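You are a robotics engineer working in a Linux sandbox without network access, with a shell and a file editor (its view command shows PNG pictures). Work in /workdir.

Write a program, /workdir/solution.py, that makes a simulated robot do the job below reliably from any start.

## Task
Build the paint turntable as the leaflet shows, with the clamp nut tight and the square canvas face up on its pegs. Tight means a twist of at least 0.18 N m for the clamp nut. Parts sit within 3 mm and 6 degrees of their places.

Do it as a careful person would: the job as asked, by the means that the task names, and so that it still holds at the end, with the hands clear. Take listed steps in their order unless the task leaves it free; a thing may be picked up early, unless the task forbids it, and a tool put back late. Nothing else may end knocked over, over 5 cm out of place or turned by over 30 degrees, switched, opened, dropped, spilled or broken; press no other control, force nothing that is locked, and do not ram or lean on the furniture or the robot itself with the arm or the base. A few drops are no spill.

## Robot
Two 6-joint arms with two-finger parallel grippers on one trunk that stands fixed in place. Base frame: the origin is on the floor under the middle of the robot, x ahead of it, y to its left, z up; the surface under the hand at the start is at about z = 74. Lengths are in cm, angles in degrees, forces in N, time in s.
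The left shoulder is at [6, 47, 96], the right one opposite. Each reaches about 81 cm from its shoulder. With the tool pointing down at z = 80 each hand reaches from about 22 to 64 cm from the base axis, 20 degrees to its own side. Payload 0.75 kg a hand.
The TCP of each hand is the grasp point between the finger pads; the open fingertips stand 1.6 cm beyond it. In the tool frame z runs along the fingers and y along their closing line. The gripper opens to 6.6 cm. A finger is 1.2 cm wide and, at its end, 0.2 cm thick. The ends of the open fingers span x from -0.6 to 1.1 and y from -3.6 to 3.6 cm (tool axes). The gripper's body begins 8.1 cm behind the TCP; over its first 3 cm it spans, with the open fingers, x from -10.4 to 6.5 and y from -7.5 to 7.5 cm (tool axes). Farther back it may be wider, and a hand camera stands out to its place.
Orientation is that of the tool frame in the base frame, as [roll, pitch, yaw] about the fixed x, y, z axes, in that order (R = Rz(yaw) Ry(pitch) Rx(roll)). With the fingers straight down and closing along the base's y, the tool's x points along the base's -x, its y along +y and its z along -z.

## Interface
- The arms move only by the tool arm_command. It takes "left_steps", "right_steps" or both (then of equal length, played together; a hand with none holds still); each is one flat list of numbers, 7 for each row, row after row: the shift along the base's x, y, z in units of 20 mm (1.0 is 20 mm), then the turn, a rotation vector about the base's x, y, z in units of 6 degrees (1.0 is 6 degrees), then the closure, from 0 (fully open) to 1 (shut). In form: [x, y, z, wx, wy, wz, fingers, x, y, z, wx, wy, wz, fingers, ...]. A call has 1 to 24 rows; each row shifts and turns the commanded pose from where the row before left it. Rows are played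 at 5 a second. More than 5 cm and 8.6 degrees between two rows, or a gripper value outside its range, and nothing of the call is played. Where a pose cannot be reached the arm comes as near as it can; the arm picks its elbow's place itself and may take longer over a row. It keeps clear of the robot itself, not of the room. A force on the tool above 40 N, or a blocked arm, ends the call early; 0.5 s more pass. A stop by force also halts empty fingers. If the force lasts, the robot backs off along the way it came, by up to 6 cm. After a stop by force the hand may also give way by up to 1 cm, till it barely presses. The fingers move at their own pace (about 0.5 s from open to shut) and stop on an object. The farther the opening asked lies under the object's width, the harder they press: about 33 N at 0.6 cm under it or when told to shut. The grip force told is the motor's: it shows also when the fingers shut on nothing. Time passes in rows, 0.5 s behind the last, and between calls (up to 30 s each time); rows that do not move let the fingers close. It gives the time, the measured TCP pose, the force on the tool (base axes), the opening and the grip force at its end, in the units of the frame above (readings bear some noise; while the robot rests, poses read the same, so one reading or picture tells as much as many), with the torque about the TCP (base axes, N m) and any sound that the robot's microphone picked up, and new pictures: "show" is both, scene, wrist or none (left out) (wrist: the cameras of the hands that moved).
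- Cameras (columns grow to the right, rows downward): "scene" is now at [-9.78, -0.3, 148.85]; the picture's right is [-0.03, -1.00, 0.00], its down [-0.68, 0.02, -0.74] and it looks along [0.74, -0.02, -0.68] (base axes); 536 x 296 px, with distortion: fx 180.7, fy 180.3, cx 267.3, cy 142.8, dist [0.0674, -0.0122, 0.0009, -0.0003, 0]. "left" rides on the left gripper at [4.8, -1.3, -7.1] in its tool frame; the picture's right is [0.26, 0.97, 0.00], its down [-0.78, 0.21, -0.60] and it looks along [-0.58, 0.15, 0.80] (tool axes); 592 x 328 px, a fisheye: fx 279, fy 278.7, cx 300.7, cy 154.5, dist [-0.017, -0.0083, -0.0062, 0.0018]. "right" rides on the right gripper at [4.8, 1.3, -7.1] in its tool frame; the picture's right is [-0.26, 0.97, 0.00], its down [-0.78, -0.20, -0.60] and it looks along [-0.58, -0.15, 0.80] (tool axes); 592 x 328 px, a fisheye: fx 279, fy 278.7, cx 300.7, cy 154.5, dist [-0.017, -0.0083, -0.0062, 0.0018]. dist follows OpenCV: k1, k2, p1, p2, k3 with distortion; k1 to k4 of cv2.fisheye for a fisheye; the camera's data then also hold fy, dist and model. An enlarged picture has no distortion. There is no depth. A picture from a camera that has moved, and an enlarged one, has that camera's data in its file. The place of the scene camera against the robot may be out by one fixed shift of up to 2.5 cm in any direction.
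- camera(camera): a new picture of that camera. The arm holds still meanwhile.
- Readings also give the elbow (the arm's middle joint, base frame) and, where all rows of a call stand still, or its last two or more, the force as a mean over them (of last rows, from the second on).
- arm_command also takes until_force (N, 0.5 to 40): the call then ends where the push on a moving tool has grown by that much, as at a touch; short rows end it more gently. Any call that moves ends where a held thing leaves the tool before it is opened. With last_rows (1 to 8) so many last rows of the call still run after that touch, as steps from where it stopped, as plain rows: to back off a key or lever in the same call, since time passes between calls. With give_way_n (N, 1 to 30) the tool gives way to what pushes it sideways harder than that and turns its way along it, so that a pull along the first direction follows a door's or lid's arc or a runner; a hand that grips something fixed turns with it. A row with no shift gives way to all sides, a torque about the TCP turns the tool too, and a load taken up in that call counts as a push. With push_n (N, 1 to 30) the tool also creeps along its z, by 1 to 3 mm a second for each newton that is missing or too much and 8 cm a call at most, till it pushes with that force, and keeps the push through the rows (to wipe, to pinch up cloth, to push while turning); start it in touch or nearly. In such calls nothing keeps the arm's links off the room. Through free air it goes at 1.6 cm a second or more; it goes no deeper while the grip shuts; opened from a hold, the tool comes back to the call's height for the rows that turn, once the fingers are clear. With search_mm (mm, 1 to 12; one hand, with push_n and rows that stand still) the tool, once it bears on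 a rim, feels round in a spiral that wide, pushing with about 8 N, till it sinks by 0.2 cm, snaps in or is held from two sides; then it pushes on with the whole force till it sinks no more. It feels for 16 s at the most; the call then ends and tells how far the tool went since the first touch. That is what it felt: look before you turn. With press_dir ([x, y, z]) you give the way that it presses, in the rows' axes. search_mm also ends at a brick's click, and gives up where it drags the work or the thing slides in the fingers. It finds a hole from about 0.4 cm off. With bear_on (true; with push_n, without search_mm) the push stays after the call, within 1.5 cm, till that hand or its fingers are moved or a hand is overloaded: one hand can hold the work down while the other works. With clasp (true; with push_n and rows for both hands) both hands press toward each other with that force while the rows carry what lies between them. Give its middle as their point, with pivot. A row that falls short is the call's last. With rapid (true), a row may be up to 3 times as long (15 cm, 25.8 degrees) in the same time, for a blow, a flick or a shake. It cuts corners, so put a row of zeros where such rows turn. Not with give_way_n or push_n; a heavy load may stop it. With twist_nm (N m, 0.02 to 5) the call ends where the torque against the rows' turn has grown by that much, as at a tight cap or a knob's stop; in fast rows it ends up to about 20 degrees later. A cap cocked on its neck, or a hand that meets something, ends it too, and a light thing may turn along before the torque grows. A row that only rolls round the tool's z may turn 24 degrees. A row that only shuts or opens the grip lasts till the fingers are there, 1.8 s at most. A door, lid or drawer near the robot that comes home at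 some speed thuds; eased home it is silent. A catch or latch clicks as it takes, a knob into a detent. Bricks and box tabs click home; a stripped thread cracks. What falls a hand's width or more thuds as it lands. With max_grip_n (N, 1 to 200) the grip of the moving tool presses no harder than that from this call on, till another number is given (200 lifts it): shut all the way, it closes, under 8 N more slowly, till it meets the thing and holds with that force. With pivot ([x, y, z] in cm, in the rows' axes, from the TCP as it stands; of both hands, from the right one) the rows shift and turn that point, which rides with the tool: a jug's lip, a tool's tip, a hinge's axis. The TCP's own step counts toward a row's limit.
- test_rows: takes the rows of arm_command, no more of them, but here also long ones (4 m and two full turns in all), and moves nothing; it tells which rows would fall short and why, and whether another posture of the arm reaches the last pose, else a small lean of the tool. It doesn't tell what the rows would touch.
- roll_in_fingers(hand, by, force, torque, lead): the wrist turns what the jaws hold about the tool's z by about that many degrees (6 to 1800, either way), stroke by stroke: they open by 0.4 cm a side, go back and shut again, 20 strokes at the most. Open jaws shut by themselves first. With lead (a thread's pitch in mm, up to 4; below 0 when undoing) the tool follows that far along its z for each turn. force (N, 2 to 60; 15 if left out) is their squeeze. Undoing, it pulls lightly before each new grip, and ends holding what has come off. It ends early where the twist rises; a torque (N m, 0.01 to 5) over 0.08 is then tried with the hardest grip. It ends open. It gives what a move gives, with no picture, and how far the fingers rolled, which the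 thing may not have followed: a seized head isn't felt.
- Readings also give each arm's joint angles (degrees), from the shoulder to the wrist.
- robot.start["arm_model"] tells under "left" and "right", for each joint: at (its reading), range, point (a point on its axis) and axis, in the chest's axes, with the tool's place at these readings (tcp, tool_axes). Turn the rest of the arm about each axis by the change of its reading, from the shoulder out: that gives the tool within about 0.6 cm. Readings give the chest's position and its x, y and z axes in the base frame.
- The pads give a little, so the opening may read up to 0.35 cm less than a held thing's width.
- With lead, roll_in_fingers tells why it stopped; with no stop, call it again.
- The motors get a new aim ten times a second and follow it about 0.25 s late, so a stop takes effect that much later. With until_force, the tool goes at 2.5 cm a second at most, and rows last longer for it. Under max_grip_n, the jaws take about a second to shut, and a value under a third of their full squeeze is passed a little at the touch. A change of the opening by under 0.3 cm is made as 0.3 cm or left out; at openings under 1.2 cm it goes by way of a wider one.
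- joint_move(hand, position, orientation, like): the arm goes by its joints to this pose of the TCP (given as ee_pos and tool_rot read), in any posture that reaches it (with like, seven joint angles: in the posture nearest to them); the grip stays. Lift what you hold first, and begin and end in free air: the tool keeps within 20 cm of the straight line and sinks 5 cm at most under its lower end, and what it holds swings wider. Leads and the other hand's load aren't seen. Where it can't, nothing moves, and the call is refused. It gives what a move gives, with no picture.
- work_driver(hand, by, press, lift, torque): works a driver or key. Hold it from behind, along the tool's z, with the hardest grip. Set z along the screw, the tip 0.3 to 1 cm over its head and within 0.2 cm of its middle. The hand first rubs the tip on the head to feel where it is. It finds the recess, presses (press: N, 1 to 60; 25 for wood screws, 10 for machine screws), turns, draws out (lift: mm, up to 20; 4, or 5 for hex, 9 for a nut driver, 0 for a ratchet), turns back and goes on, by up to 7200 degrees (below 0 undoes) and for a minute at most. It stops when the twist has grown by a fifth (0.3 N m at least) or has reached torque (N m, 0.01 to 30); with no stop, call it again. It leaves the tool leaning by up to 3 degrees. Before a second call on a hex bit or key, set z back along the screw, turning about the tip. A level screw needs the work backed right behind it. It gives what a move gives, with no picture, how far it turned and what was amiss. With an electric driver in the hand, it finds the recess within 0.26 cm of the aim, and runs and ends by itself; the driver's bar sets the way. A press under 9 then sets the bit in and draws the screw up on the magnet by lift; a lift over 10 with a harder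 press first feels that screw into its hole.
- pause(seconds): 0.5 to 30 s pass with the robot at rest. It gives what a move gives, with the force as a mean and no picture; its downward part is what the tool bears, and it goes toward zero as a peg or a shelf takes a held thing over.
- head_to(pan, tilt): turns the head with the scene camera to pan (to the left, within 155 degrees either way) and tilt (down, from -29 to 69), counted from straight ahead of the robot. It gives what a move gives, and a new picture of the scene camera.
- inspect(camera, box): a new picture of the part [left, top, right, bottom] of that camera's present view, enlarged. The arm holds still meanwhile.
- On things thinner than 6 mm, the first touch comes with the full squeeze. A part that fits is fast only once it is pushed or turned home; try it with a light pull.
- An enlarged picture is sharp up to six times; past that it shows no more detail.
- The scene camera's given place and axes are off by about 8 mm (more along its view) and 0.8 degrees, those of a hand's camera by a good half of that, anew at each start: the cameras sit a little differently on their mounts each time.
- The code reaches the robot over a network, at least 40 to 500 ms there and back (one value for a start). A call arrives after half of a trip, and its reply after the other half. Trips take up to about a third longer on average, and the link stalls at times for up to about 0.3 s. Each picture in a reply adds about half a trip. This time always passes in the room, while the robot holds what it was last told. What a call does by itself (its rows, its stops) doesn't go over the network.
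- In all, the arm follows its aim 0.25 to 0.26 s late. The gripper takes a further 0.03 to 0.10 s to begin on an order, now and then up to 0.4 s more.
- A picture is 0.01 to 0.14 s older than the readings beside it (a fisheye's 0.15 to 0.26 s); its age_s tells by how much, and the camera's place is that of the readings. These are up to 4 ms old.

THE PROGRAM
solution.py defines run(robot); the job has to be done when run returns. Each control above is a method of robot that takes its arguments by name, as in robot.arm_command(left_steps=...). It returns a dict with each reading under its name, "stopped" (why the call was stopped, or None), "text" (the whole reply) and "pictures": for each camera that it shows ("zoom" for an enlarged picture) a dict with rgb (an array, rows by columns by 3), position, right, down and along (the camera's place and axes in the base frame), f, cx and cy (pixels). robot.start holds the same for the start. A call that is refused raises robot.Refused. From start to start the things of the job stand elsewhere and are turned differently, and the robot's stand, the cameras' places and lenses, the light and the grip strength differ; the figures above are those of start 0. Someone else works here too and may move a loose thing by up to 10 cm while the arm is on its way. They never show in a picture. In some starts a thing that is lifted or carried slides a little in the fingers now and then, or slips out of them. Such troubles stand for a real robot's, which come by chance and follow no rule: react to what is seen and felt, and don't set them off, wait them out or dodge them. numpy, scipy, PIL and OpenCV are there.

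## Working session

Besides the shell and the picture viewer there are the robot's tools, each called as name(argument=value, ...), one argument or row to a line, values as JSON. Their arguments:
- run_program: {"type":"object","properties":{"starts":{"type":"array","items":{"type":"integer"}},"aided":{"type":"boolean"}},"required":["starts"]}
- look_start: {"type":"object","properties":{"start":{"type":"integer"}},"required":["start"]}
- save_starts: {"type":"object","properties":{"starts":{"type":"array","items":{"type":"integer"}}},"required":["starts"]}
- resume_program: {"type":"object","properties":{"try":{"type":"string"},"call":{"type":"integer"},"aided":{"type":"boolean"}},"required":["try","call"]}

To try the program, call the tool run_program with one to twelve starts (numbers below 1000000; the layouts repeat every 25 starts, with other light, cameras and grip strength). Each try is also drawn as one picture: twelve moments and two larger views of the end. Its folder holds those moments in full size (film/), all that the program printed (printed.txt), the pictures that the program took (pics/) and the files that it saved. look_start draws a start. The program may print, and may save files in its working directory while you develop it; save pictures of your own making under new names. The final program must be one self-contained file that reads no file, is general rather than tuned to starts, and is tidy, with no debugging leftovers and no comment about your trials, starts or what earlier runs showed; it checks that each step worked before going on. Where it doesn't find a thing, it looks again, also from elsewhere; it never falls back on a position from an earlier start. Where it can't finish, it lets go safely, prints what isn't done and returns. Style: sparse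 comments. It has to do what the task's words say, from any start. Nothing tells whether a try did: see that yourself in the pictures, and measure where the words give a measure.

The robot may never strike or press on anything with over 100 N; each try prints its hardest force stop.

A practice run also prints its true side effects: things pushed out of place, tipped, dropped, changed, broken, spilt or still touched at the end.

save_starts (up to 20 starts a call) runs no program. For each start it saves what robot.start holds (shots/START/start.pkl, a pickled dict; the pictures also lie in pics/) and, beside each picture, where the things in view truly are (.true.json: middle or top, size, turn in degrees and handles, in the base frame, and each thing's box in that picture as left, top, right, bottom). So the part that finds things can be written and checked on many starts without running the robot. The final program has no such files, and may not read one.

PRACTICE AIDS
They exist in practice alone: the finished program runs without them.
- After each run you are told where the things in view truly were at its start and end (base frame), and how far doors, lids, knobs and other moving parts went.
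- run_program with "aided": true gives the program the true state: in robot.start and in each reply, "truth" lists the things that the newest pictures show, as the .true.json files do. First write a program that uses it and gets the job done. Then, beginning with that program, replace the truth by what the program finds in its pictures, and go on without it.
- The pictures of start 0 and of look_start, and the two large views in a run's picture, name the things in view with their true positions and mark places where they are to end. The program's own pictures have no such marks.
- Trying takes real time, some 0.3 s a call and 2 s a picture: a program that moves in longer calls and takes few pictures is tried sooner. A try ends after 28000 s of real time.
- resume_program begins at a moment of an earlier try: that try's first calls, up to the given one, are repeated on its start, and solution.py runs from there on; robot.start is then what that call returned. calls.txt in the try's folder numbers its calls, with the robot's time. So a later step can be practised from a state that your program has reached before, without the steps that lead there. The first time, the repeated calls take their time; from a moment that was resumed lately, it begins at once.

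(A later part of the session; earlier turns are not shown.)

```bash
cd /workdir && cat src/i_build.py
```

```text
# ---------------------------------------------------------------- building

Leg = collections.namedtuple("Leg", "thing hand G tool seat by T")


class Builder(Handler):

    def stages(self, thing):
        """Free places where a part may be set down for another grip."""
        kind, found = thing.kind, []
        spots = [apply(self.base, [x, y, 0]) for x, y in ((-10.5, 5.5), (-11, -1), (-5.5, 10.5), (-7.5, 7.5), (-8, 2), (2, 11))]
        spots += [apply(self.ground.board, [x, y, 0]) for x, y in ((-6, 20), (-5, 29), (-4, 38), (4, 24), (4, 34))]
        tilts = [] if kind is PEG else [np.eye(3)]
        if kind is PEG or kind is HUB and thing.T[2, 2] < 0.7:
            tilts += [turn(EZ * a * DEG) @ kind.rests[-1 if kind is PEG else 1] for a in range(0, 360, 60)]
        if kind.long:
            tilts = [turn(EZ * a * DEG) for a in (0, 45, 90, 135)]
        bodies = [body for body in self.bodies(thing) if body[0] not in (TABLE_MODEL, BOARD_MODEL, PLATE_MODEL)]
        for R in tilts:
            fitting = []
            for spot in spots:
                T = self.ground.dropped(kind, pose(spot - R @ kind.middle, R))
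                cloud = np.vstack([apply(T, kind.cloud) + z * EZ for z in (0, 2.2, 4.4)])
                if np.ptp(self.ground.height(cloud * 1.0)) == 0 and clearance(np.c_[cloud, np.full(len(cloud), 1.2)][None], bodies)[0] > 0:
                    fitting.append(T)
            found += fitting if len(tilts) == 1 else fitting[:2] + fitting[2:][-2:]
        return found

    def route(self, kind, goals):
        """The first leg of the cheapest way to bring a part of this kind to any goal (a seat, and a turn of the turntable)."""
        known = {}

        def costs(node, hand, thing):
            if (id(node), hand) not in known:
                seat, by, T = node
                known[id(node), hand] = self.ways(hand, kind, T, 0.6 if seat else 1.2, None, thing, by)
            return known[id(node), hand]

        def legs(a, b, thing):
            for hand in self.hands:
                if np.isfinite(costs(a, hand, thing)[0]).any():
                    put, tools = costs(b, hand, thing)
                    steep = np.array([ramp(-tool[2, 2], 0.8, 0.65) for tool in tools]) * 3 * (kind in ARMS)
                    total = costs(a, hand, thing)[0] + (1.5 * put + steep + self.bother(hand, *b) if b[0] else put + 1.5)
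                    yield total.min(), Leg(thing, hand, kind.grasps[total.argmin()], tools[total.argmin()], *b)

        ends = [(seat, by, self.place_of(seat, by)) for seat, by in goals]
        starts = [(thing, (None, 0.0, thing.T)) for thing in self.found(kind)]
        best = min([option for thing, start in starts for end in ends for option in legs(start, end, thing)] + [(np.inf, None)], key=first)
        if best[0] < 4.5 or not starts or kind not in LOOSE:
            return best[1]
        thing, start = min(starts, key=lambda item: min(costs(item[1], hand, item[0])[0].min() for hand in self.hands))
        waiting = [(None, 0.0, T) for T in self.stages(thing)]
        reached, (cost, leg, node) = {}, (0.0, None, start)
        while cost + 1.5 < best[0]:
            for other in waiting:
                for more, step in legs(node, other, thing):
                    if cost + more < reached.get(id(other), (np.inf,))[0]:
                        reached[id(other)] = cost + more, leg or step, other
            if not reached:
                break
            cost, leg, node = reached.pop(id(min(reached.values(), key=first)[2]))
            waiting = [other for other in waiting if other is not node]
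            best = min([best] + [(cost + more, leg) for end in ends for more, _ in legs(node, end, thing)], key=first)
        print('route', best[0], len(known))  #dev
        return best[1]

    def snatch(self, thing):
        """A leg that takes a part by any grasp, only to set it down elsewhere."""
        grasps = thing.kind.grasps + SLANTING_GRASPS.get(thing.kind, [])
        slant = np.array([3 * max(G[2, 2] + 0.6, 0) for G in grasps]) * (thing.kind not in (HUB, PEG))
        totals = [(self.ways(hand, thing.kind, thing.T, 1.2, grasps, thing)[0] + slant, hand) for hand in self.hands]
        total, hand = min(totals, key=lambda item: item[0].min())
        print('snatch', thing.kind.name, total)  #dev
        return Leg(thing, hand, grasps[total.argmin()], None, None, 0.0, None) if np.isfinite(total.min()) else None

    def detour(self, thing):
        """A leg that sets aside a part which has no way to its seat, or else a neighbour that hinders the hand."""
        leg, things = self.snatch(thing), self.things
        neighbours = [other for other in things if other is not thing and other.kind in LOOSE]
        for other in sorted(neighbours, key=lambda other: np.linalg.norm(other.middle - thing.middle))[:3]:
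            if leg is None:
                self.things = [kept for kept in things if kept is not other]
                hinders, self.things = self.snatch(thing), things
                leg = hinders and self.snatch(other)
        return leg

    def rakings(self, hand, thing):
        """Ways for shut fingers to draw one end of a lying arm toward the shoulder: cost, and tool poses."""
        end = min((apply(thing.T, [x, 0, ARM_HEIGHT / 2]) for x in (-7.4, 7.4)), key=lambda end: np.linalg.norm(end - hand.shoulder))
        way = flat(heading(thing.T[:3, 0]) + np.pi / 2)
        way *= np.sign(way @ (hand.shoulder - end))
        tips = end + np.outer(np.linspace(-3.3, 2.1, 10), way)
        tips[:, 2] = [self.ground.height(tip + lattice(0.9, 0.9, 0.9, 0)).max() + 0.48 for tip in tips]
        for lean, swivel, roll in itertools.product(range(0, 55, 3), (-30, -15, 0, 15, 30), (-90, 0, 90)):
            R = tool_axes(heading(end - hand.shoulder) + swivel * DEG, lean * DEG) @ about_z(roll * DEG)
            tools = [pose(tip - R @ FINGERTIP, R) for tip in [tips[0] + 4 * EZ, *tips, tips[-1] + 4 * EZ]]
            joints = [hand.joints(T) for T in tools]
            strain = max(hand.strain(q) for q in joints)
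            if strain < self.most_strain:
                spare, free = self.room(hand, joints, hand.shape(0.0), self.standing() + self.rotor_bodies(), self.lying(thing))
                behind, = self.room(hand, joints[:2], hand.shape(0.0), [(thing.kind.solid, thing.T)])
                if min(spare.min(), behind.min()) > 0:
                    yield 2 * strain - 4 * R[:, 2] @ way + 3 * ramp(free.min(), 1.0, -0.5) + ramp(behind.min(), 0.8, 0.1), tools

    def nearer(self, point):
        return min(self.hands, key=lambda hand: np.linalg.norm(point - hand.shoulder))

    def has_shifted(self, thing):
        """Looks at a part from close by, and tells whether it lies elsewhere than was thought."""
        hand, before = self.nearer(thing.middle), thing.middle
        self.hover(hand, thing.middle, 9)
        if not self.spot(hand.look(), thing, 13):
            self.things.remove(thing)
            return True
        return np.linalg.norm(thing.middle - before) > 1

    def rake(self, thing):
        """Swings an arm that no grip can reach into a better place, if the fingertips get to it."""
        hand = self.nearer(thing.middle)
        cost, tools = min([*self.rakings(hand, thing), (np.inf, None)], key=first)
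        print('rake', cost, tools and tools[1])  #dev
        if tools is None:
            return False
        hand.closure = 1.0
        self.travel(hand, tools[0])
        hand.settle(tools[1], 0.15, weight=(1, 1, 1.5, 1, 1, 1), tries=4)
        hand.go(*tools[2:-1], step=1.0, free=False)
        hand.go(shifted(tools[-3], 0.3 * EZ), tools[-1], step=1.5)
        self.survey()
        return True

    def set_aside(self, hand):
        """Sets the held part down on any free place, as level as the grip allows."""
        kind, options = hand.held.kind, [(np.inf, None, None)]
        for T, roll in itertools.product(self.stages(Thing(kind, hand.T @ hand.held.T)), (0, -10, 10, -20, 20, -32, 32)):
            T = self.ground.dropped(kind, T @ pose(R=turn(EX * roll * DEG)))
            (cost,), (tool,) = self.ways(hand, kind, T, 0.9 + hand.crooked(), [inv(hand.held.T)])
            options.append((cost + abs(roll) / 10, T, tool))
        cost, T, tool = min(options, key=first)
        print('set aside', cost, T)  #dev
        if np.isinf(cost):
            raise Trouble(f"there is no place to set the {kind.name} down")
        self.put_down(hand, T, tool)

    def bother(self, hand, seat, by, T):
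        """The further cost of a goal: for turning the turntable, for a hole that the nut hides, and for a wall's slant."""
        outward, home = (point - self.base[:3, 3] for point in (T[:3, 3], hand.shoulder))
        behind = seat.kind is PEG and abs(wrap(heading(outward) - heading(home))) > 125 * DEG
        return (0.7 + 0.2 * abs(by)) * (by != 0) + 2 * behind + 3 * angle_between(seat.T[:3, 2], EZ) * (seat.kind is WALL)

    def goals(self, seats):
        """For each eighth of a turn the seat that gets there soonest, and the turn that it takes."""
        kind, found = seats[0].kind, {}
        period = 8 if kind is PEG else 4 if kind.long else 2
        for k in (0, 1, -1, 2, -2, 3, -3, 4):
            for seat in seats:
                found.setdefault((round(heading(seat.T[:3, 0]) / (45 * DEG)) + k) % period, (seat, k * 45 * DEG))
        return list(found.values())

    def fetch(self, seats):
        """Takes a part so that it can be put in one of the seats, turning the turntable or changing the grip on the way."""
        kind, turns = seats[0].kind, 2 * (seats[0].kind in (BLUE, WASHER, NUT, PEG))
        if self.leg and self.leg.hand.held:
            return self.leg
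        for _ in range(14):
            if kind in LOOSE and not self.found(kind):
                self.hunt(kind)
            if kind not in LOOSE and sum(thing.kind is kind for thing in self.things) < self.wanted(kind):
                self.hunt_panel(kind)
            if not self.found(kind):
                self.ghosts = []
                raise Trouble(f"the {kind.name} is not to be found")
            leg = self.route(kind, self.goals(seats) if turns else [(seat, 0.0) for seat in seats])
            thing = self.found(kind)[0]
            if leg is None and kind in LOOSE:
                leg = self.detour(thing)
            if leg is None and not (turns and np.linalg.norm(thing.middle - self.base[:3, 3]) < 16):
                if kind in LOOSE and (self.has_shifted(thing) or kind.long and self.rake(thing)):
                    continue
                if self.most_strain == UTMOST_STRAIN:
                    raise Trouble(f"the {kind.name} is out of reach")
                self.most_strain = UTMOST_STRAIN
                continue
            if leg: print('leg', kind.name, leg.hand.name, leg.G[:3,3], *(() if leg.T is None else ('lean %.0f' % np.degrees(angle_between(leg.tool[:3,2],-EZ)), bool(leg.seat), np.degrees(leg.by), leg.T[:3,3])))  #dev
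            if leg is None or leg.by:
                self.turn_to(heading(self.rotor[:3, 0]) + (leg.by if leg else 40 * DEG), 8 * DEG)
                turns -= 1
                continue
            if kind in LOOSE:
                self.park(self.other(leg.hand))
            if not self.pick(leg.hand, leg.thing, leg.G):
                continue
            if leg.T is None or leg.hand.crooked():
                self.set_aside(leg.hand)
            elif leg.seat is None:
                self.put_down(leg.hand, leg.T, leg.tool)
            else:
                self.leg = leg
                return leg
            self.most_strain = 1.0
        raise Trouble(f"the {kind.name} cannot be taken")

    def place_of(self, seat, by=0.0):
        return self.base @ self.rotor @ spin(by) @ seat.T if seat.turning else self.base @ seat.T

    def measure(self, hand, seat):
        """Measures the held part and its seat in the same pictures."""
        kind, T = hand.held.kind, hand.T @ hand.held.T
        if kind not in LOOSE:
            views = self.witnesses()
            self.last_view, self.last_wide = views[0], views[-1]  #dev
            if self.check_load(hand, views, self.rotor_bodies() + self.fixed_bodies() + self.lying(), 0.3, 2 * DEG) < 0.3:
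                raise Trouble(f"the {kind.name} is not to be seen in the fingers")
            self.last_view, self.last_wide = views[0], views[-1]  #dev
            return
        mouth = apply(self.place_of(seat), EZ * seat.rims[0])
        part = lattice(1.8, 1.8, 1.8, 0) + kind.middle if kind.long else kind.solid.bounds.corners * 1.2
        wide, near = hand.look(), hand.look(np.vstack([apply(T, part), mouth + lattice(1.5, 1.5, 1.5, 0)]))
        if self.check_load(hand, [wide, near] if kind.long else [near], self.rotor_bodies()) < 0.8 * kind.clarity:
            raise Trouble(f"the {kind.name} is not to be seen in the fingers")
        self.check_base(hand, [wide] if seat.turning else [wide, near])
        if seat.turning:
            self.check_rotor(hand, [near] if len(self.on_rotor) == 1 else [wide, near], 10 * DEG)
        self.last_view, self.last_wide = near, wide  #dev

    def aim(self, hand, seat):
        """The tool pose that seats the held part, how high the part stands over its seat, and whether it is in."""
        self.measure(hand, seat)
        self.note('', hand, seat)  #dev
        tool = self.aimed(hand, self.place_of(seat))
        feet = apply(hand.held.T, seat.kind.feet)
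        misses = (apply(hand.T, feet) - apply(tool, feet)) @ level(self.place_of(seat), 0)[:3, :3]
        height = misses[:, 2].max()
        return tool, height, height < seat.safe and np.abs(misses[:, :2]).max() < 1 or (np.abs(misses) < seat.mouth).all()

    def insert(self, hand, seat, tool):
        """Sets the held part into its seat. It is lifted and aimed anew when it lands on the rim, but never once it is in."""
        self.travel(hand, shifted(self.aimed(hand, self.place_of(seat), tool), EZ * (seat.entry + (1.8 if seat.kind in LOOSE else 2.8))))
        if seat.kind is PEG:
            hand.fingers(0, LIGHT_GRIP)
        (tool, height, _), grip = self.aim(hand, seat), hand.held.T
        if seat.entry > seat.rims[0]:
            hand.settle(shifted(tool, EZ * (seat.entry + 0.45)), 0.14, hand.held.T[:3, 3])
            self.lower(hand, shifted(tool, EZ * (seat.rims[0] + 0.4)), seat.entry - seat.rims[0] - 0.4)
        drifts = [np.zeros(3)]
        for attempt in range(14):
            rim, room = (seat.rims[0], 0.45) if height > seat.rims[0] - 0.25 or len(seat.rims) == 1 else (seat.rims[1], 0.33)
            probe = max(seat.rest, (rim if seat.kind in ARMS else seat.safe) - 0.5)
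            if attempt or seat.entry == seat.rims[0]:
                hand.settle(shifted(tool, EZ * (rim + room)), 0.12, hand.held.T[:3, 3], (1, 1, 0.3 + 0.4 * bool(attempt)) + seat.kind.lever)
            tool = self.aim(hand, seat)[0]
            aside = flat(2.4 * attempt) * 0.025 * np.sqrt(max(attempt - 2, 0)) - np.mean(drifts, 0).clip(-0.1, 0.1)
            self.lower(hand, shifted(tool, aside + probe * EZ), rim - probe)
            tool, height, entered = self.aim(hand, seat)
            if entered:
                if height > seat.rest + 0.2:
                    self.lower(hand, shifted(tool, seat.rest * EZ), np.inf)
                return
            if np.linalg.norm(offset(hand.held.T, grip)[3:]) > 24 * DEG:
                break
            drifts.append(-hand.error(tool, hand.held.T[:3, 3], 1)[:3] * [1, 1, 0] - aside)
        raise Trouble(f"the {seat.kind.name} does not go in")

    def note(self, *what):  #dev
        pass  #dev
  #dev
    def shoves(self, hand, by):
        """Ways for shut fingers to push an arm round by an angle: cost, and tool poses from behind the arm to its end."""
        way, shape = np.sign(by), hand.shape(0.0)
        bare = shape * [1, 1, 1, 0]
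        still = self.standing() + self.lying()
        arms = [heading(self.base[:3, :3] @ self.rotor[:3, :3] @ thing.T[:3, 0]) + side
                for thing in self.on_rotor if thing.kind.long for side in (0, np.pi)]
        for arm, lean, swivel in itertools.product(arms, (0, 12, 24, 36), (0, -25, 25)):
            R = tool_axes(heading(self.base[:3, 3] - hand.shoulder) + swivel * DEG, lean * DEG)

            def tool(angle):
                return pose(apply(self.base, 5.0 * EZ) + 7.7 * flat(angle) - R @ FINGERTIP, R)

            ends = [hand.joints(tool(arm + by - way * a * DEG)) for a in range(42, 5, -2)]
            if max(hand.strain(ends[0]), hand.strain(ends[-1])) > 1:
                continue
            touching = self.room(hand, ends, bare, self.rotor_bodies(by))[0] < 0
            lag = (43 - 2 * touching.argmax()) * DEG
            turned = np.linspace(-way * 12 * DEG, by, int(abs(by) / (10 * DEG)) + 3)
            tools = [tool(arm + a - way * lag) for a in turned]
            joints = [hand.joints(T) for T in tools]
            strain = max(hand.strain(q) for q in joints + [hand.joints(shifted(tools[k], 6 * EZ)) for k in (0, -1)])
            if touching[0] or not touching.any() or strain > 1:
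                continue
            ahead = [self.room(hand, [q], shape, self.rotor_bodies(a + way * 12 * DEG))[0] for q, a in zip(joints, turned)]
            spare = min(self.room(hand, joints, shape, still)[0].min(), np.min(ahead))
            if spare > 0.2:
                yield 3 * strain + lean / 40 + 2 * ramp(spare, 1.0, 0.2) + 2 * lag, tools

    def sight_rotor(self, hand, scope):
        """Measures the turntable, and tells its two arms apart by their colours."""
        view = hand.look()
        self.check_base(hand, [view])
        if len(self.on_rotor) == 1:
            view = hand.look(apply(self.base @ self.rotor, HUB_MODEL.bounds.corners))
        score = self.check_rotor(hand, [view], scope if len(self.on_rotor) == 2 else min(scope, 46 * DEG))
        if len(self.on_rotor) > 2:
            along = np.array([(x, 0, FLANGE + ARM_HEIGHT) for x in np.arange(-8.4, 8.5, 0.4) if abs(x) > 2])
            blueness = []
            for angle in (0, np.pi / 2):
                uv = view.pixels(apply(self.base @ self.rotor @ spin(angle), along))
                colour = np.log(view.sample(view.rgb, uv[None])[0][view.usable(uv)] + 6.0)
                blueness.append(np.median(colour[:, 2] - colour[:, 0]) if len(colour) > 4 else 0)
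            if blueness[0] > blueness[1] + 0.3:
                self.rotor = self.rotor @ spin(np.pi / 2)
                for thing in self.on_rotor:
                    thing.T = spin(-np.pi / 2 * (thing.kind is PEG)) @ thing.T
        return score

    def turn_to(self, angle, within, period=2 * np.pi):
        """Pushes the turntable round till its yellow arm points the given way."""
        for _ in range(12):
            by = wrap(angle - heading(self.rotor[:3, 0]), period)
            if abs(by) < within:
                return
            for most in np.array([100, 70, 45, 25]) * DEG:
                by = np.clip(by, -most, most)
                options = [(*shove, hand) for hand in self.hands for shove in self.shoves(hand, by - np.sign(by) * DEG)]
                if options:
                    break
            else:
                raise Trouble("no hand can push the turntable round")
            cost, tools, hand = min(options, key=first)
            print('shove', np.degrees(by), hand.name, cost, len(options))  #dev
            self.park(self.other(hand))
            hand.closure = 1.0
            self.travel(hand, shifted(tools[0], 6 * EZ))
            hand.go(*tools, step=1.2, free=False)
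            hand.go(nudged(tools[-1], 0.7 * offset(tools[-2], tools[-1])), shifted(tools[-2], 7 * EZ), step=1.5, free=False)
            self.rotor = self.rotor @ spin(by)
            hand.fingers(OPENING)
            self.sight_rotor(hand, 44 * DEG)
        raise Trouble("the turntable does not stay where it is turned")
```

```bash
cd /workdir && cat src/l_job.py; tail -60 runs/079_start20/calls.txt | cut -c1-160
```

```text
# ---------------------------------------------------------------- the job

class Job(Finisher):

    def set_up(self):
        self.find_station()
        self.calibrate()
        self.align_head()
        self.survey()

    def is_home(self, hand, seat, sure):
        """Whether a loose part is seen in its seat. One that hangs above it is noted, to be taken again."""
        part, height = self.sight_part(hand, seat, seat.entry + 0.3)
        home = height < (seat.safe + 0.1 if seat.kind in (BEARING, NUT) else 0.3)
        if part.score > max(seat.kind.clarity, 0.42) and not home:
            self.things.append(part)
        return part.score > sure and home

    def install(self, seats):
        """Puts a loose part into one of the seats, unless an earlier try left it there, and checks that it stays."""
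        leg, kind = self.leg, seats[0].kind
        if leg:
            self.hover(leg.hand, apply(self.place_of(leg.seat), EZ * (leg.seat.entry + 2)))
        if not (leg and self.is_home(leg.hand, leg.seat, max(kind.clarity, 0.42) if self.found(kind) else 0.85 * kind.clarity + 0.05)):
            leg = self.fetch(seats)
            self.insert(leg.hand, leg.seat, leg.tool)
            self.let_go(leg.hand)
            if not self.is_home(leg.hand, leg.seat, kind.clarity):
                raise Trouble(f"the {kind.name} did not stay in its place")
        self.things = [thing for thing in self.things if thing.kind is not kind or kind.count > 1]
        return leg.seat

    def press_bearing(self):
        """Presses the bearing down its spindle with both fingertips, as upright as the reach allows."""
        options = []
        for hand, lean in itertools.product(self.hands, range(0, 41, 2)):
            R = tool_axes(heading(self.base[:3, 3] - hand.shoulder), lean * DEG)
            tip = np.array([0.2 + 0.5 * min(lean / 6, 1), 0, FINGERTIP[2]])
            strain = max(hand.strain(hand.joints(pose(apply(self.base, z * EZ) - R @ tip, R))) for z in (2.5, 8.5))
            if strain < 0.95:
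                options.append((lean / 10 + strain, hand, R, tip))
        _, hand, R, tip = min(options, key=first)
        self.park(self.other(hand))
        hand.closure = 0.0
        self.travel(hand, pose(apply(self.base, 9 * EZ) - R @ tip, R))
        for _ in range(4):
            bearing, height = self.sight_part(hand, BEARING_SEAT, 3.0)
            if bearing.score < 0.25:
                raise Trouble("the bearing is not on its spindle")
            if height < 0.12:
                self.on_base.append(Thing(BEARING, BEARING_SEAT.T))
                return
            top = apply(self.base, EZ * HUB_SEAT) + 0.08 * flat(heading(self.base[:3, 3] - hand.shoulder)) * (R[2, 2] > -0.99)
            hand.fingers(2.0)
            hand.settle(pose(top + EZ * (height + 0.5) - R @ tip, R), 0.08, tip)
            self.press(hand, R, tip, top, 30)
            hand.go(pose(apply(self.base, 9 * EZ) - R @ tip, R), step=1.5, free=False)
            hand.fingers(OPENING)
        raise Trouble("the bearing does not go down")

    def fit_bearing(self):
        self.install([BEARING_SEAT])
        self.press_bearing()

    def fit_hub(self):
        if self.wanted(HUB):
            self.install([HUB_PLACE])
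            self.on_rotor.append(Thing(HUB, pose()))
            self.sight_rotor(self.leg.hand, QUARTER)

    def fit_yellow(self):
        seat = self.install(YELLOW_SEATS)
        self.rotor = self.rotor @ spin(heading(seat.T[:3, 0]))
        self.on_rotor.append(Thing(YELLOW, YELLOW_SEATS[0].T))

    def fit(self, seat):
        self.install([seat])
        self.on_rotor.append(Thing(seat.kind, seat.T))

    def fit_nut(self):
        self.install([NUT_SEAT])
        self.tighten()
        self.on_rotor.append(Thing(NUT, NUT_SEAT.T))

    def empty_holes(self):
        return [seat for seat in PEG_SEATS
                if not any(thing.kind is PEG and np.linalg.norm(thing.T[:3, 3] - seat.T[:3, 3]) < 1 for thing in self.on_rotor)]

    def count_pegs(self):
        self.park()
        views = [self.witness()]
        seen = [seat for seat in PEG_SEATS for peg in [self.sight_built(views, seat, 0.9)]
                if peg.score > 0.5 and peg.T[2, 3] < self.place_of(seat)[2, 3] + 0.6]
        self.on_rotor = [thing for thing in self.on_rotor if thing.kind is not PEG] + [Thing(PEG, seat.T) for seat in seen]

    def fit_pegs(self):
        while self.empty_holes():
            self.leg = None
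            seat = self.install(self.empty_holes())
            self.on_rotor.append(Thing(PEG, seat.T))
        self.turn_to(45 * DEG, 3 * DEG, np.pi)
        self.count_pegs()
        if self.empty_holes():
            raise Trouble("a peg has left its hole")

    def free_hands(self):
        """Draws the hands back. They set down a loose part, but keep hold of a wall or the canvas."""
        for hand in self.hands:
            hand.rest()
            if hand.held and not hand.gripping(hand.held.kind.width):
                hand.held = None
            if hand.held:
                self.lift(hand, 4.5)
                if hand.held.kind in LOOSE:
                    self.leg = None
                    self.set_aside(hand)
            elif hand.T[2, 3] < BOARD + 18:
                hand.fingers(min(hand.gap + 1, OPENING))
                hand.go(shifted(hand.T, retreat(hand.T) * 4.5), step=1.5, free=False)

    def recover(self):
        """Frees the hands and looks anew at all that may have changed."""
        self.free_hands()
        self.park()
        self.witness()
        if self.on_rotor:
            hand = self.nearer(self.base[:3, 3])
            self.hover(hand, apply(self.base, 8 * EZ), 9)
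            self.sight_rotor(hand, QUARTER)
        if not self.wanted(NUT):
            self.count_pegs()
        self.survey()

    def persist(self, step, recover):
        """Does a step, and after a setback tries it again."""
        for attempt in range(9):
            try:
                if attempt:
                    recover()
                step()
                self.leg, self.most_strain = None, 1.0
                return True
            except Exception as trouble:
                print("Setback:", trouble)
                if not isinstance(trouble, Trouble): import traceback; traceback.print_exc(file=sys.stdout)  #dev
        return False

    def steps(self):
        """For each step what is amiss without it, how it is done, and how the robot recovers from a setback in it."""
        loose = [("the thrust bearing is not pressed home", self.fit_bearing),
                 ("the hub is not fitted", self.fit_hub),
                 ("the yellow arm is not fitted", self.fit_yellow),
                 ("the blue arm is not fitted", lambda: self.fit(BLUE_SEAT)),
                 ("the washer is not fitted", lambda: self.fit(WASHER_SEAT)),
                 ("the clamp nut is not tight", self.fit_nut),
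                 ("the pegs are not all in", self.fit_pegs)]
        panels = [("the canvas is not on its pegs", self.lay_canvas),
                  ("the far wall is not in", lambda: self.stand_wall(3)),
                  ("the right wall is not in", lambda: self.stand_wall(2)),
                  ("the left wall is not in", lambda: self.stand_wall(0)),
                  ("the near wall is not in", lambda: self.stand_wall(1)),
                  ("the canvas is not in the middle", self.centre_canvas)]
        return [(*step, self.recover) for step in loose] + [(*step, self.free_hands) for step in panels]

    def review(self):
        """What of the finished work is no longer in its place."""
        views = self.witnesses()
        seats = [("the canvas", CANVAS_SEAT)] + [("a wall", wall_seat(side)) for side in range(4)]
        return [f"{name} has left its place" for name, seat in seats for part in [self.sight_built(views, seat, 1.5)]
                if part.score < 0.4 or np.linalg.norm(offset(part.T, self.place_of(seat))[:3]) > 0.5]

    def withdraw(self):
        """Puts back what is still held and parks the hands."""
        self.free_hands()
        if self.right.held:
            self.put_down(self.right, self.leg.thing.T, self.leg.thing.T @ self.leg.G)
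        self.park()


def run(robot):
    job = Job(robot)
    steps = job.steps()
    if job.persist(job.set_up, job.free_hands):
        while steps and job.persist(*steps[0][1:]):
            steps.pop(0)
    undone = [step[0] for step in steps]
    if not undone:
        job.persist(lambda: undone.extend(job.review()), job.free_hands)
    if not job.persist(job.withdraw, job.free_hands):
        undone.append("the hands are not clear")
    print("Not done: " + "; ".join(undone) + "." if undone else "The turntable is built.")
736 1486.5 s arm_command
737 1486.9 s camera
738 1489.2 s pause
739 1490.7 s arm_command
740 1492.9 s arm_command
741 1494.2 s pause
742 1497.7 s arm_command
743 1498.0 s inspect
744 1503.1 s arm_command
745 1503.5 s camera
746 1509.8 s arm_command
747 1510.2 s inspect
748 1511.4 s inspect
749 1513.1 s inspect
750 1514.0 s inspect
751 1515.5 s inspect
752 1520.3 s arm_command
753 1520.7 s camera
754 1523.1 s pause
755 1524.5 s arm_command
756 1526.5 s arm_command
757 1527.9 s pause
758 1531.3 s arm_command
759 1531.7 s inspect
760 1536.8 s arm_command
761 1537.2 s camera
762 1543.6 s arm_command
763 1544.0 s inspect
764 1545.2 s inspect
765 1546.9 s inspect
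766 1547.8 s inspect
767 1549.2 s inspect
768 1554.2 s arm_command
769 1554.5 s camera
770 1557.0 s pause
771 1558.4 s arm_command
772 1560.7 s arm_command
773 1562.0 s pause
774 1565.4 s arm_command
775 1565.7 s inspect
776 1570.9 s arm_command
777 1571.3 s camera
778 1577.8 s arm_command
779 1578.2 s inspect
780 1579.5 s inspect
781 1581.3 s inspect
782 1582.3 s inspect
783 1584.0 s inspect
784 1591.6 s arm_command
785 1593.5 s arm_command
786 1593.8 s camera
787 1594.3 s inspect
788 1601.4 s arm_command
789 1602.4 s arm_command
790 1602.8 s camera
791 1605.5 s pause
792 1606.9 s arm_command
793 1608.9 s arm_command
794 1610.3 s pause
795 1613.9 s arm_command
```

```bash
cd /workdir && cat src/c_models.py; cat src/d_wfind.py
```

```text
# ---------------------------------------------------------------- the kit's parts and the gripper

PLATE, POST, BOSS, HUB_SEAT, SPINDLE, SLOT = 1.2, 4.0, 1.8, 2.8, 4.6, 12.8


def post_model():
    cheeks = [Hull([np.r_[(u, SLOT + side * v)[::way], z] for u in (9.8, 12.2)
                    for v, z in ((0.59, PLATE), (0.59, POST), (0.385, POST), (0.18, POST - 0.2), (0.18, PLATE))], True)
              for side in (-1, 1) for way in (-1, 1)]
    return Solid([Block((12.21, 12.21, PLATE), (13.39, 13.39, POST))] + cheeks, step=0.25)


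def finger_corners(gap, side):
    blade = [(-0.306, 0, 1.7), (0.7, 0, 1.7), (-0.289, 0.181, 1.7), (0.683, 0.181, 1.7),
             (-2.342, 0.567, -4), (1.3, 0.567, -4), (1.825, 2.694, -4), (-1.5, 2.694, -4)]
    root = [(x, u, z) for x, z in ((1.5, -3.5), (2.1, -4.0), (2.2, -8), (-3.3, -8), (-2.3, -3.8)) for u in (0.5, 2.9)]
    return [(np.array(piece) + [0, gap / 2 - 0.01, 0]) * [1, side, 1] for piece in (blade, root)]


class Fingers(Solid):
    """Both fingers in the tool's frame; only the blades' clean edges count as outline."""

    def __init__(self, gap):
        super().__init__([Hull(finger_corners(gap, side)[0]) for side in (-1, 1)], step=0.07)

    def edges(self, eye):
        found = super().edges(eye)
        return found[(found[:, 2] > -1.8) | ((found[:, 0] < 0) & (found[:, 2] > -3.9))]


PLATE_MODEL = Solid([Block((-14.47, -14.47, 0.3), (14.47, 14.47, PLATE - 0.03))], step=0.25)
SPINDLE_MODEL = Solid([Round(PLATE, 1.66, 2.2), Round(1.66, BOSS, 2.2, 2.06), Round(BOSS, 4.4, 0.6), Round(4.4, SPINDLE, 0.6, 0.46)], step=0.12)
POST_MODEL = post_model()
BASE = Group([(PLATE_MODEL, pose()), (SPINDLE_MODEL, pose())] + [(POST_MODEL, spin(k * np.pi / 2)) for k in range(4)])


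FINE_STEP = 0.09
ARM_HALF, ARM_HEIGHT, PEG_HOLE, PIN, SHOULDER = 8.8, 1.2, 6.4, 1.05, 3.28
FLANGE, SQUARE, STUD = 2.5, 3.65, 5.3
WALL_HALF, WALL_HEIGHT, CANVAS_HALF, CANVAS_HEIGHT = 11.95, 11.0, 7.6, 1.66


def square(half, z):
    return loop([(half, half, z), (half, -half, z), (-half, -half, z), (-half, half, z)], FINE_STEP)


def ring_model(height, radius, bevel, bore, chamfer):
    rims = [circle(EZ * z, r, 0.05) for z, r in ((chamfer, bore), (height - chamfer, bore), (height, bore + chamfer))]
    body = Round(0, height - bevel, radius, radius, bore, chamfer)
    return Solid([body, Round(height - bevel, height, radius, radius - bevel, bore + chamfer)], rims, 0.07)


def arm_model(z0, z1):
    ends = [Block((side * 1.24, -1.2, 0), (side * ARM_HALF, 1.2, ARM_HEIGHT - 0.02)) for side in (-1, 1)]
    holes = [circle([x, 0, z], 0.416, FINE_STEP) for x in (-PEG_HOLE, PEG_HOLE) for z in (0, ARM_HEIGHT - 0.02)]
    return Solid(ends + [Block((-1.24, -1.2, z0), (1.24, 1.2, z1))], holes + [square(0.63, z0), square(0.63, z1)], 0.2)


BEARING_MODEL = ring_model(1.0, 1.6, 0.07, 0.635, 0.105)
WASHER_MODEL = ring_model(0.49, 1.4, 0.05, 0.43, 0.06)
NUT_MODEL = Solid([Round(0, 1.3, 1.572, 1.572, 0.43, 0.01)], [circle(EZ * z, 0.43, 0.04) for z in (0, 1.3)], 0.07)
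HUB_MODEL = Solid([Round(0, 1.95, 1.5), Round(1.95, FLANGE, 2.4), Round(SQUARE, 5.13, 0.375), Round(5.13, STUD, 0.375, 0.26)],
                  step=FINE_STEP)
SQUARE_MODEL = Solid([Hull([(x * half, y * half, z) for half, z in ((0.6, FLANGE), (0.6, 3.53), (0.49, SQUARE))
                            for x in (-1, 1) for y in (-1, 1)], True)], step=0.05)
PEG_MODEL = Solid([Round(0, PIN, 0.38), Round(PIN, SHOULDER, 1.15), Round(SHOULDER, 3.76, 0.4), Round(3.76, 4.3, 0.4, 0.15)],
                  step=FINE_STEP)
YELLOW_MODEL, BLUE_MODEL = arm_model(0, 0.575), arm_model(0.605, ARM_HEIGHT - 0.02)
WALL_MODEL = Solid([Block((-WALL_HALF, -0.15, 0), (WALL_HALF, 0.15, WALL_HEIGHT))], step=0.3)
CANVAS_MODEL = Solid([Block((-CANVAS_HALF, -CANVAS_HALF, 0), (CANVAS_HALF, CANVAS_HALF, CANVAS_HEIGHT))],
                     [square(5.2, 0)[::3]], 0.3)
BOARD_MODEL = Solid([Block((-17, -44, TABLE - BOARD), (17, 44, 0))], step=0.6)
LEAFLET_MODEL = Solid([Hull([(x, y, z) for x, z in ((0, 0), (14.4, 26.3), (14.4, 0)) for y in (-21.5, 21.5)])], step=0.7)
PLATFORM_MODEL = Solid([Block((-25, -61, 70), (17.8, 61, 83.4))])
TABLE_MODEL = Solid([Block((18, -150, 0), (150, 150, TABLE))])
SIDE_WALL_MODEL = Solid([Block((-150, -150, -50), (150, -59, 150))])
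HOLDER_MODEL = Solid([Round(0, 1.2, 1.25)])
RACKED_WALLS = [pose([0, -17.9 - 4.5 * k, 0]) for k in range(4)]
RACKED_CANVAS = pose([0, -38.43, CANVAS_HALF], turn(-EX * np.pi / 2))
STATION = Group([(BASE, pose()), (BOARD_MODEL, pose()), (CANVAS_MODEL, RACKED_CANVAS)] + [(WALL_MODEL, T) for T in RACKED_WALLS])
COARSE_STATION = Group([(Solid(PLATE_MODEL.pieces, step=0.6), pose()), (BOARD_MODEL, pose()), (Solid(SPINDLE_MODEL.pieces, step=0.4), pose())]
                       + [(Solid([Block((9.8, 12.2, PLATE), (13.4, 13.4, POST)), Block((12.2, 9.8, PLATE), (13.4, 12.2, POST))], step=0.6),
                           spin(k * np.pi / 2)) for k in range(4)]
                       + [(Solid(WALL_MODEL.pieces, step=1.5), T) for T in RACKED_WALLS])


def ramp(value, zero, one):
    return np.clip((value - zero) / (one - zero), 0, 1)


# Colours go by log ratios (red to green, blue to green, brightness to that of the wood) and by the glare that washes them out.
COLOURS = {
    "yellow": lambda r, b, light, glare: ramp(b - 0.28 * glare, -0.42, -0.6) * ramp(r + 0.1 * glare, -0.03, 0.05) * ramp(r, 0.55, 0.4),
    "blue": lambda r, b, light, glare: ramp(r - 0.05 * glare, -0.1, -0.22) * ramp(b + 0.25 * glare, 0.14, 0.26),
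    "red": lambda r, b, light, glare: ramp(r, 0.3, 0.48) * ramp(b, -0.36, -0.2) * ramp(b, 0.3, 0.15),
    "dark": lambda r, b, light, glare: (ramp(r - b + 0.25 * (light + 0.6).clip(-1, 0), 0.34, 0.18) * ramp(r, -0.16, -0.07)
                                        * ramp(light, -0.15, -0.45)),
    "metal": lambda r, b, light, glare: (ramp(r - b + 0.15 * glare, 0.27, 0.13) * ramp(r, -0.15, -0.07)
                                         * (0.5 + 0.5 * ramp(light, -0.7, -0.3))),
}


FINGERTIP = np.array([0.2, 0, 1.7])
PAD = np.array([(x, 0, z) for z in np.linspace(0.3, 1.7, 15) for x in np.linspace(0.36 * z - 0.91, 0.88 - 0.105 * z, 9)])


def grasp(lean, low, high, floor, along=0.0):
    """A tool pose in a part's frame: the pads bear between the heights low and high, the tips stay above floor."""
    R = tool_axes(0, lean * DEG)
    pad = PAD @ R.T
    z = max(floor - pad[:, 2].min(), (low + high) / 2 - pad[:, 2].mean())
    bearing = pad[np.abs(z + pad[:, 2] - (low + high) / 2) < (high - low) / 2]
    return pose([along - bearing[:, 0].mean(), 0, z], R)


class Kind:
    """A sort of part. Its origin is the middle of its underside as built in.

    It looks the same after 1/`fold` of a turn (0: after any), lies still at the tilts `rests`,
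    is held across `width` by any of `grasps`, and from close by shows at least the share `clarity` of its outline.
    """

    def __init__(self, name, solid, width, grasps, colour=None, fold=0, rests=(0,), count=1, clarity=0.25):
        self.name, self.solid, self.width, self.grasps = name, solid, width, grasps
        self.colour, self.fold, self.count, self.clarity = colour, fold, count, clarity
        self.middle = (solid.bounds.lo + solid.bounds.hi) / 2
        self.radius = solid.bounds.hi[0]
        self.long = self.radius > 5
        self.lever = (3, 3, 3) if colour else (0.7 * self.radius, 0.7 * self.radius, self.radius)
        self.cloud = solid.cloud(0.8)
        self.feet = np.outer([-1, 1], EX) * self.radius * (width < 1)
        self.turns = [spin(a) for a in np.linspace(0, 2 * np.pi, fold or 24, endpoint=False)]
        headings = np.arange(0, 180, 5) if self.long else np.arange(0, 360, 20)
        self.rests = [turn(EZ * a * DEG) @ turn(EX * tilt * DEG) for tilt in rests for a in (headings if tilt or self.long else [0])]

    def nearest(self, goal, T):
        """Of the poses that look like goal, the one closest to T."""
        if not self.fold:
            return pose(goal[:3, 3], swing(T[:3, 2], goal[:3, 2]) @ T[:3, :3])
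        return min((goal @ S for S in self.turns), key=lambda G: np.linalg.norm(offset(G, T)[3:]))


LEANS = range(-30, 51, 8)
ARM_GRASPS = [grasp(lean, 0, ARM_HEIGHT, 0.18, along) for lean in LEANS for along in (-4.5, -2.9, 2.9, 4.5)]
EDGE_GRASPS = [pose(CANVAS_HEIGHT / 2 * EZ, turn(EX * side * np.pi / 2)) @ grasp(lean, 5.6, 7.2, 0, along)
               for lean in range(-40, 41, 10) for along in (-2, 0, 2) for side in (-1, 1)]
BEARING = Kind("thrust bearing", BEARING_MODEL, 3.2, [grasp(lean, 0, 1.0, 0.18) for lean in LEANS], "yellow")
HUB = Kind("hub", HUB_MODEL, 4.8, [grasp(lean, 1.95, FLANGE, 0.5) for lean in range(-62, 71, 8)], "metal",
           rests=(0, 65.3, 127), clarity=0.35)
YELLOW = Kind("yellow arm", YELLOW_MODEL, 2.4, ARM_GRASPS, "yellow", 2, clarity=0.52)
BLUE = Kind("blue arm", BLUE_MODEL, 2.4, ARM_GRASPS, "blue", 2, clarity=0.52)
WASHER = Kind("washer", WASHER_MODEL, 2.8, [grasp(lean, 0, 0.5, 0.06) for lean in LEANS], "dark", clarity=0.42)
NUT = Kind("clamp nut", NUT_MODEL, 3.2, [grasp(lean, 0, 1.3, 0.25) for lean in LEANS], "red")
PEG = Kind("peg", PEG_MODEL, 2.32, [grasp(lean, 1.4, SHOULDER, 1.4) for lean in range(-46, 100, 8)], "dark",
           rests=(0, 90), count=4, clarity=0.38)
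CANVAS = Kind("canvas", CANVAS_MODEL, CANVAS_HEIGHT, EDGE_GRASPS, fold=4)
WALL = Kind("wall", WALL_MODEL, 0.3, [grasp(lean, 9.4, 10.8, 0, along) for lean in range(-32, 41, 8) for along in (-3, 0)],
            fold=2, count=4)
LOOSE, ARMS = (BEARING, HUB, YELLOW, BLUE, WASHER, NUT, PEG), (YELLOW, BLUE)
SLANTING_GRASPS = {kind: [grasp(lean, 0, height, 0.05) for lean in range(54, 90, 3)]
                   for kind, height in ((BEARING, 1.0), (WASHER, 0.5), (NUT, 1.3))}
SLANTING_GRASPS[HUB] = [grasp(side * lean, 1.95, FLANGE, -9) for lean in range(78, 179, 10) for side in (1, -1)]
SLANTING_GRASPS[PEG] = [grasp(lean, 1.4, SHOULDER, -9) for lean in range(108, 309, 10)]


class Thing:
    """A part at a pose. A `stray` one hangs at its seat without being home."""

    def __init__(self, kind, T, score=1.0, stray=False):
        self.kind, self.T, self.score, self.stray = kind, T, score, stray

    @property
    def middle(self):
        return apply(self.T, self.kind.middle)


class Seat:
    """Where a part belongs, on the turntable or on the base.

    So far above the seat the part catches on a rim unless it is in line (`rims`), is known to be in (`safe`), is best
    let go (`rest`) and may first touch (`entry`). It also finds its way in from anywhere in the box `mouth`.
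    """

    def __init__(self, kind, T, rims, safe, rest=0.0, entry=None, turning=True, mouth=(0, 0, 0)):
        self.kind, self.T, self.turning, self.mouth = kind, T, turning, mouth
        self.rims, self.safe, self.rest, self.entry = rims, safe, rest, entry or rims[0]


BEARING_SEAT = Seat(BEARING, pose(EZ * BOSS), [2.8], 2.68, 2.3, turning=False)
HUB_PLACE = Seat(HUB, pose(EZ * HUB_SEAT), [1.8], 1.0, turning=False)
YELLOW_SEATS = [Seat(YELLOW, pose(EZ * FLANGE) @ spin(k * np.pi / 2), [1.15], 0.88, entry=2.8) for k in range(2)]
BLUE_SEAT = Seat(BLUE, pose(EZ * FLANGE) @ spin(np.pi / 2), [1.2, 0.58], 0.3, entry=2.2)
WASHER_SEAT = Seat(WASHER, pose(EZ * (FLANGE + ARM_HEIGHT)), [1.6], 1.25, 1.05, mouth=(0.1, 0.1, 1.6))
NUT_SEAT = Seat(NUT, pose(EZ * (FLANGE + ARM_HEIGHT + 0.5)), [1.1], 1.0, 0.6)
PEG_SEATS = [Seat(PEG, spin(k * np.pi / 2) @ pose([PEG_HOLE, 0, FLANGE + ARM_HEIGHT - PIN]), [PIN], 0.88, 0.62) for k in range(4)]
# ---------------------------------------------------------------- finding loose parts

class Ground:
    """The table, the board on it and the base's plate."""

    def __init__(self, board):
        self.board = self.base = board

    def height(self, points):
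        on_board = (np.abs(apply(inv(self.board), points)[..., :2]) < BOARD_MODEL.bounds.hi[:2]).all(-1)
        on_plate = (np.abs(apply(inv(self.base), points)[..., :2]) < PLATE_MODEL.bounds.hi[:2]).all(-1)
        return np.where(on_plate, BOARD + PLATE, np.where(on_board, BOARD, TABLE))

    def dropped(self, kind, T):
        points = apply(T, kind.cloud)
        return shifted(T, EZ * (self.height(points) - points[:, 2]).max())

    def slopes(self, place):
        """The tilts that a step in the ground may give a thing lying near it."""
        ways = circle(0 * EZ, 1.0, 0.2)[:, :3]
        downhill = -(self.height(place + 2.4 * ways) - BOARD) @ ways
        if np.linalg.norm(downhill) < 0.1:
            return [np.eye(3)]
        return [turn(np.cross(EZ, unit(downhill)) * a * DEG) for a in (0, 18, 36)]

    def landed(self, T, ray):
        """A level part moved along a line of sight to the nearest ground that can carry its middle."""
        ways = [ray / ray[2] * (z - T[2, 3]) for z in (TABLE, BOARD, BOARD + PLATE)]
        ways = [way for way in ways if abs(way[2]) < 1.5
                and np.isclose(self.height(T[:3, 3] + way + lattice(0.5, 0.5, 0.5, 0)), T[2, 3] + way[2]).any()]
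        way = min(ways or [0 * ray], key=np.linalg.norm)
        return shifted(T, way * (1 - 0.08 / max(abs(way[2]), 0.08)))


def bluest_square(view):
    """Roughly where the base stands: its plate is bluer than the wood round it."""
    x, y = np.meshgrid(np.arange(15, 95, 0.5), np.arange(-50, 45, 0.5), indexing="ij")
    top = view.sample(view.rgb, view.pixels(np.stack([x, y, np.full_like(x, BOARD + PLATE)], -1))).astype(np.float32) + 8
    blue = np.log(top[..., 2] / top[..., 0]).clip(-0.3, 0.2)
    best = (2 * cv2.blur(blue, (58, 58)) - 1.5 * cv2.blur(blue, (72, 72))).argmax()
    return pose([x.flat[best], y.flat[best], BOARD])


class Plan:
    """A picture laid flat on the level of the loose parts."""

    def __init__(self, view, centre, halves, ground, screen, step=0.12):
        self.view, self.ground, self.screen, self.step, self.level = view, ground, screen, step, BOARD + 1.3
        self.origin = np.r_[np.asarray(centre)[:2] - halves, self.level]
        x, y = np.meshgrid(*[np.arange(0, 2 * h, step) for h in halves], indexing="ij")
        points = self.origin + np.stack([x, y, 0 * x], -1)
        uv = view.pixels(points)
        self.known = view.usable(uv) & ((points - view.T[:3, 3]) @ view.T[:3, 2] > 1)
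        self.known &= (np.abs(apply(inv(ground.board), points)[..., :2] - [20, 0]) < [42, 58.5]).all(-1)
        self.known[self.known] = ~screen.hides(points[self.known], view.T[:3, 3])
        logs = np.log(cv2.GaussianBlur(view.rgb.astype(np.float32), (0, 0), 0.7) + 6)
        wood = (np.abs(logs[..., 0] - logs[..., 2] - 0.42) < 0.25) & (view.blind == 0)
        bright = np.median(logs[..., 1][wood]) if wood.mean() > 0.03 else np.median(logs[..., 1]) + 0.5
        r, g, b = np.moveaxis(view.sample(logs, uv), -1, 0)
        self.colour = r - g, b - g, g - bright, ramp(np.exp(g), 240, 258)

    def cells(self, points):
        eye = self.view.T[:3, 3]
        return ((eye + (points - eye) * (self.level - eye[2]) / (points[:, 2:] - eye[2])) - self.origin)[:, :2] / self.step

    def at(self, cell, z):
        eye = self.view.T[:3, 3]
        return eye + (self.origin + np.r_[cell, 0] * self.step - eye) * (z - eye[2]) / (self.level - eye[2])

    def match(self, share, kind, T, scope):
        """Shifts a part's silhouette to where its colour fills it and is missing round it."""
        outlines = [self.cells(apply(T, piece.corners)) for piece in kind.solid.pieces]
        lo = np.floor(np.vstack(outlines).min(0)).astype(int) - 5
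        size = np.ceil(np.vstack(outlines).max(0)).astype(int) + 5 - lo
        inside = np.zeros(size, np.uint8)
        for outline in outlines:
            cv2.fillConvexPoly(inside, cv2.convexHull(np.rint((outline - lo)[:, ::-1] * 8).astype(np.int32)), 1, shift=3)
        rim = cv2.dilate(inside, cv2.getStructuringElement(cv2.MORPH_ELLIPSE, (9, 9))) - inside
        n = int(scope / self.step)
        patch = cv2.warpAffine(share, np.float32([[1, 0, n - lo[1]], [0, 1, n - lo[0]]]), tuple(int(k) for k in size[::-1] + 2 * n),
                               flags=cv2.INTER_NEAREST, borderValue=0.3)
        score = cv2.matchTemplate(patch, (inside / inside.sum() - rim / rim.sum()).astype(np.float32), cv2.TM_CCORR)
        middle = apply(T, kind.middle)
        cell = self.cells(middle[None])[0] + np.unravel_index(score.argmax(), score.shape) - n
        return score.max(), shifted(T, self.at(cell, middle[2]) - middle)

    def stand(self, kind, cell, R):
        """The pose of a part that rests on the ground and has its middle in line with a cell."""
        T = pose(self.at(cell, self.level) - R @ kind.middle, R)
        for _ in range(2):
            T = pose(self.at(cell, apply(self.ground.dropped(kind, T), kind.middle)[2]) - R @ kind.middle, R)
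        return T

    def share(self, kind):
        return np.where(self.known, COLOURS[kind.colour](*self.colour), 0.3).astype(np.float32)

    def track(self, thing, scope):
        """Finds a part near its known pose by its outline, whatever lies behind it."""
        kind, slack = thing.kind, int(self.view.f[0] / 150) + 1
        starts = search(self.view, kind.solid, [thing.T], lattice(0.1, scope, scope, 0), slack, 2, self.screen)
        if kind.long:
            shifts = lattice(0.15, 4, scope, 0) @ thing.T[:3, :3].T
            starts += search(self.view, kind.solid, [thing.T @ spin(a * DEG) for a in (-3, 0, 3)], shifts, slack, 4, self.screen)
        fit = max((self.fit(kind, T) for T in starts + [thing.T]), key=lambda f: f.score)
        cells = self.cells(apply(fit.T, kind.middle + 0.75 * (kind.cloud - kind.middle)))
        return Thing(kind, fit.T, fit.score * self.view.sample(self.share(kind), cells[None, :, ::-1]).mean() * min(2 * fit.seen, 1))

    def find(self, kind, most=8):
        share = self.share(kind)
        width = (3.5 if kind.long else 0.55 * kind.radius) / self.step
        blob = cv2.GaussianBlur(share * self.known, (0, 0), width) - 0.7 * cv2.GaussianBlur(share * self.known, (0, 0), 2.5 * width)
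        peaks = np.argwhere((blob == cv2.dilate(blob, np.ones((15, 15)))) & (blob > (0.03 if kind.long else 0.12)))
        found = []
        for cell in sorted(peaks, key=lambda cell: -blob[tuple(cell)])[:most]:
            slopes = [np.eye(3)] if kind.long else self.ground.slopes(self.at(cell, self.level))
            tried = [self.match(share, kind, self.stand(kind, cell, S @ R), 4 if kind.long else 1.2)
                     for R in kind.rests for S in slopes]
            best = sorted(tried, key=lambda item: -item[0])[:2 if kind.long else 6]
            if kind.long and len(self.ground.slopes(best[0][1][:3, 3])) > 1:
                best += [(best[0][0], best[0][1] @ pose(R=turn(EX * roll * DEG))) for roll in (-25, 25)]
            starts = [T for score, T in best + tried[:1] if score > max(0.22, best[0][0] - 0.25)]
            if starts and kind is HUB:
                starts += self.outlined(kind, cell, slopes)
            fits = [self.refine(share, kind, T) for T in starts]
            found += sorted(fits, key=lambda thing: -thing.score)[:1]
        return [thing for thing in found if thing.score > 0.18]

    def outlined(self, kind, cell, slopes):
        """The resting poses near a cell that lay most of a part's outline on edges."""
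        rests = np.array([turn(EZ * a * DEG) @ R for R in kind.rests for a in (0, 10)])
        return [T for some in np.array_split(rests, 6)
                for T in search(self.view, kind.solid, [self.stand(kind, cell, S @ R) for R in some for S in slopes],
                                lattice(0.15, 1.8, 1.8, 0), int(0.17 * self.scale(self.at(cell, self.level))) + 1, 2, self.screen)]

    def scale(self, point):
        return self.view.f[0] / np.linalg.norm(point - self.view.T[:3, 3])

    def fit(self, kind, T):
        reach = int(np.clip(0.35 * self.scale(T[:3, 3]), 3, 12))
        fit = Fit([self.view], kind.solid, T, [0.5, 0.5, 0.2, 0.1, 0.1, 0.2], (reach, 3), screen=self.screen)
        if fit.T[2, 2] > 0.995 and not (kind.long and np.linalg.norm(T[:3, 3] - self.view.T[:3, 3]) < 30):
            fit.T = self.ground.landed(fit.T, fit.T[:3, 3] - self.view.T[:3, 3])
        return fit

    def refine(self, share, kind, T):
        fit = self.fit(kind, self.stand(kind, self.cells(apply(T, kind.middle)[None])[0], T[:3, :3]))
        odd = min(angle_between(fit.T[:3, 2], R[:, 2]) for R in kind.rests) > 12 * DEG
        likely = 1.0 if fit.T[2, 2] > 0.98 else 0.8 if odd and not kind.long else 0.9
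        filling = self.match(share, kind, fit.T, 0)[0]
        if kind is HUB:  # it mirrors the wood, so its outline counts for more than its colour
            filling = ramp(fit.score, 0.2, 0.75) * np.sqrt(max(filling, 0))
        return Thing(kind, fit.T, likely * fit.score * filling)


def mistaken(thing, others, view):
    """Whether a weak finding is only another part of a like colour, seen along the same line."""
    alike = ("dark", "metal") if thing.kind.colour in ("dark", "metal") else (thing.kind.colour,)
    return thing.score < 0.6 and any(Group([(a.kind.solid, a.T)]).hides(b.middle[None], view.T[:3, 3])[0]
                                     for other in others if other.kind.colour in alike for a, b in ((thing, other), (other, thing)))


def sort_out(found, wanted, view):
    """The best of the findings that neither overlap nor exceed the kit's count."""
    kept = []
    for thing in sorted(found, key=lambda thing: -thing.score):
        free = all(a.kind.solid.distance(apply(inv(a.T), b.middle[None]))[0] > 0.8
                   for other in kept for a, b in ((thing, other), (other, thing)))
        if free and not mistaken(thing, kept, view) and sum(other.kind is thing.kind for other in kept) < wanted(thing.kind):
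            kept.append(thing)
    return kept
```

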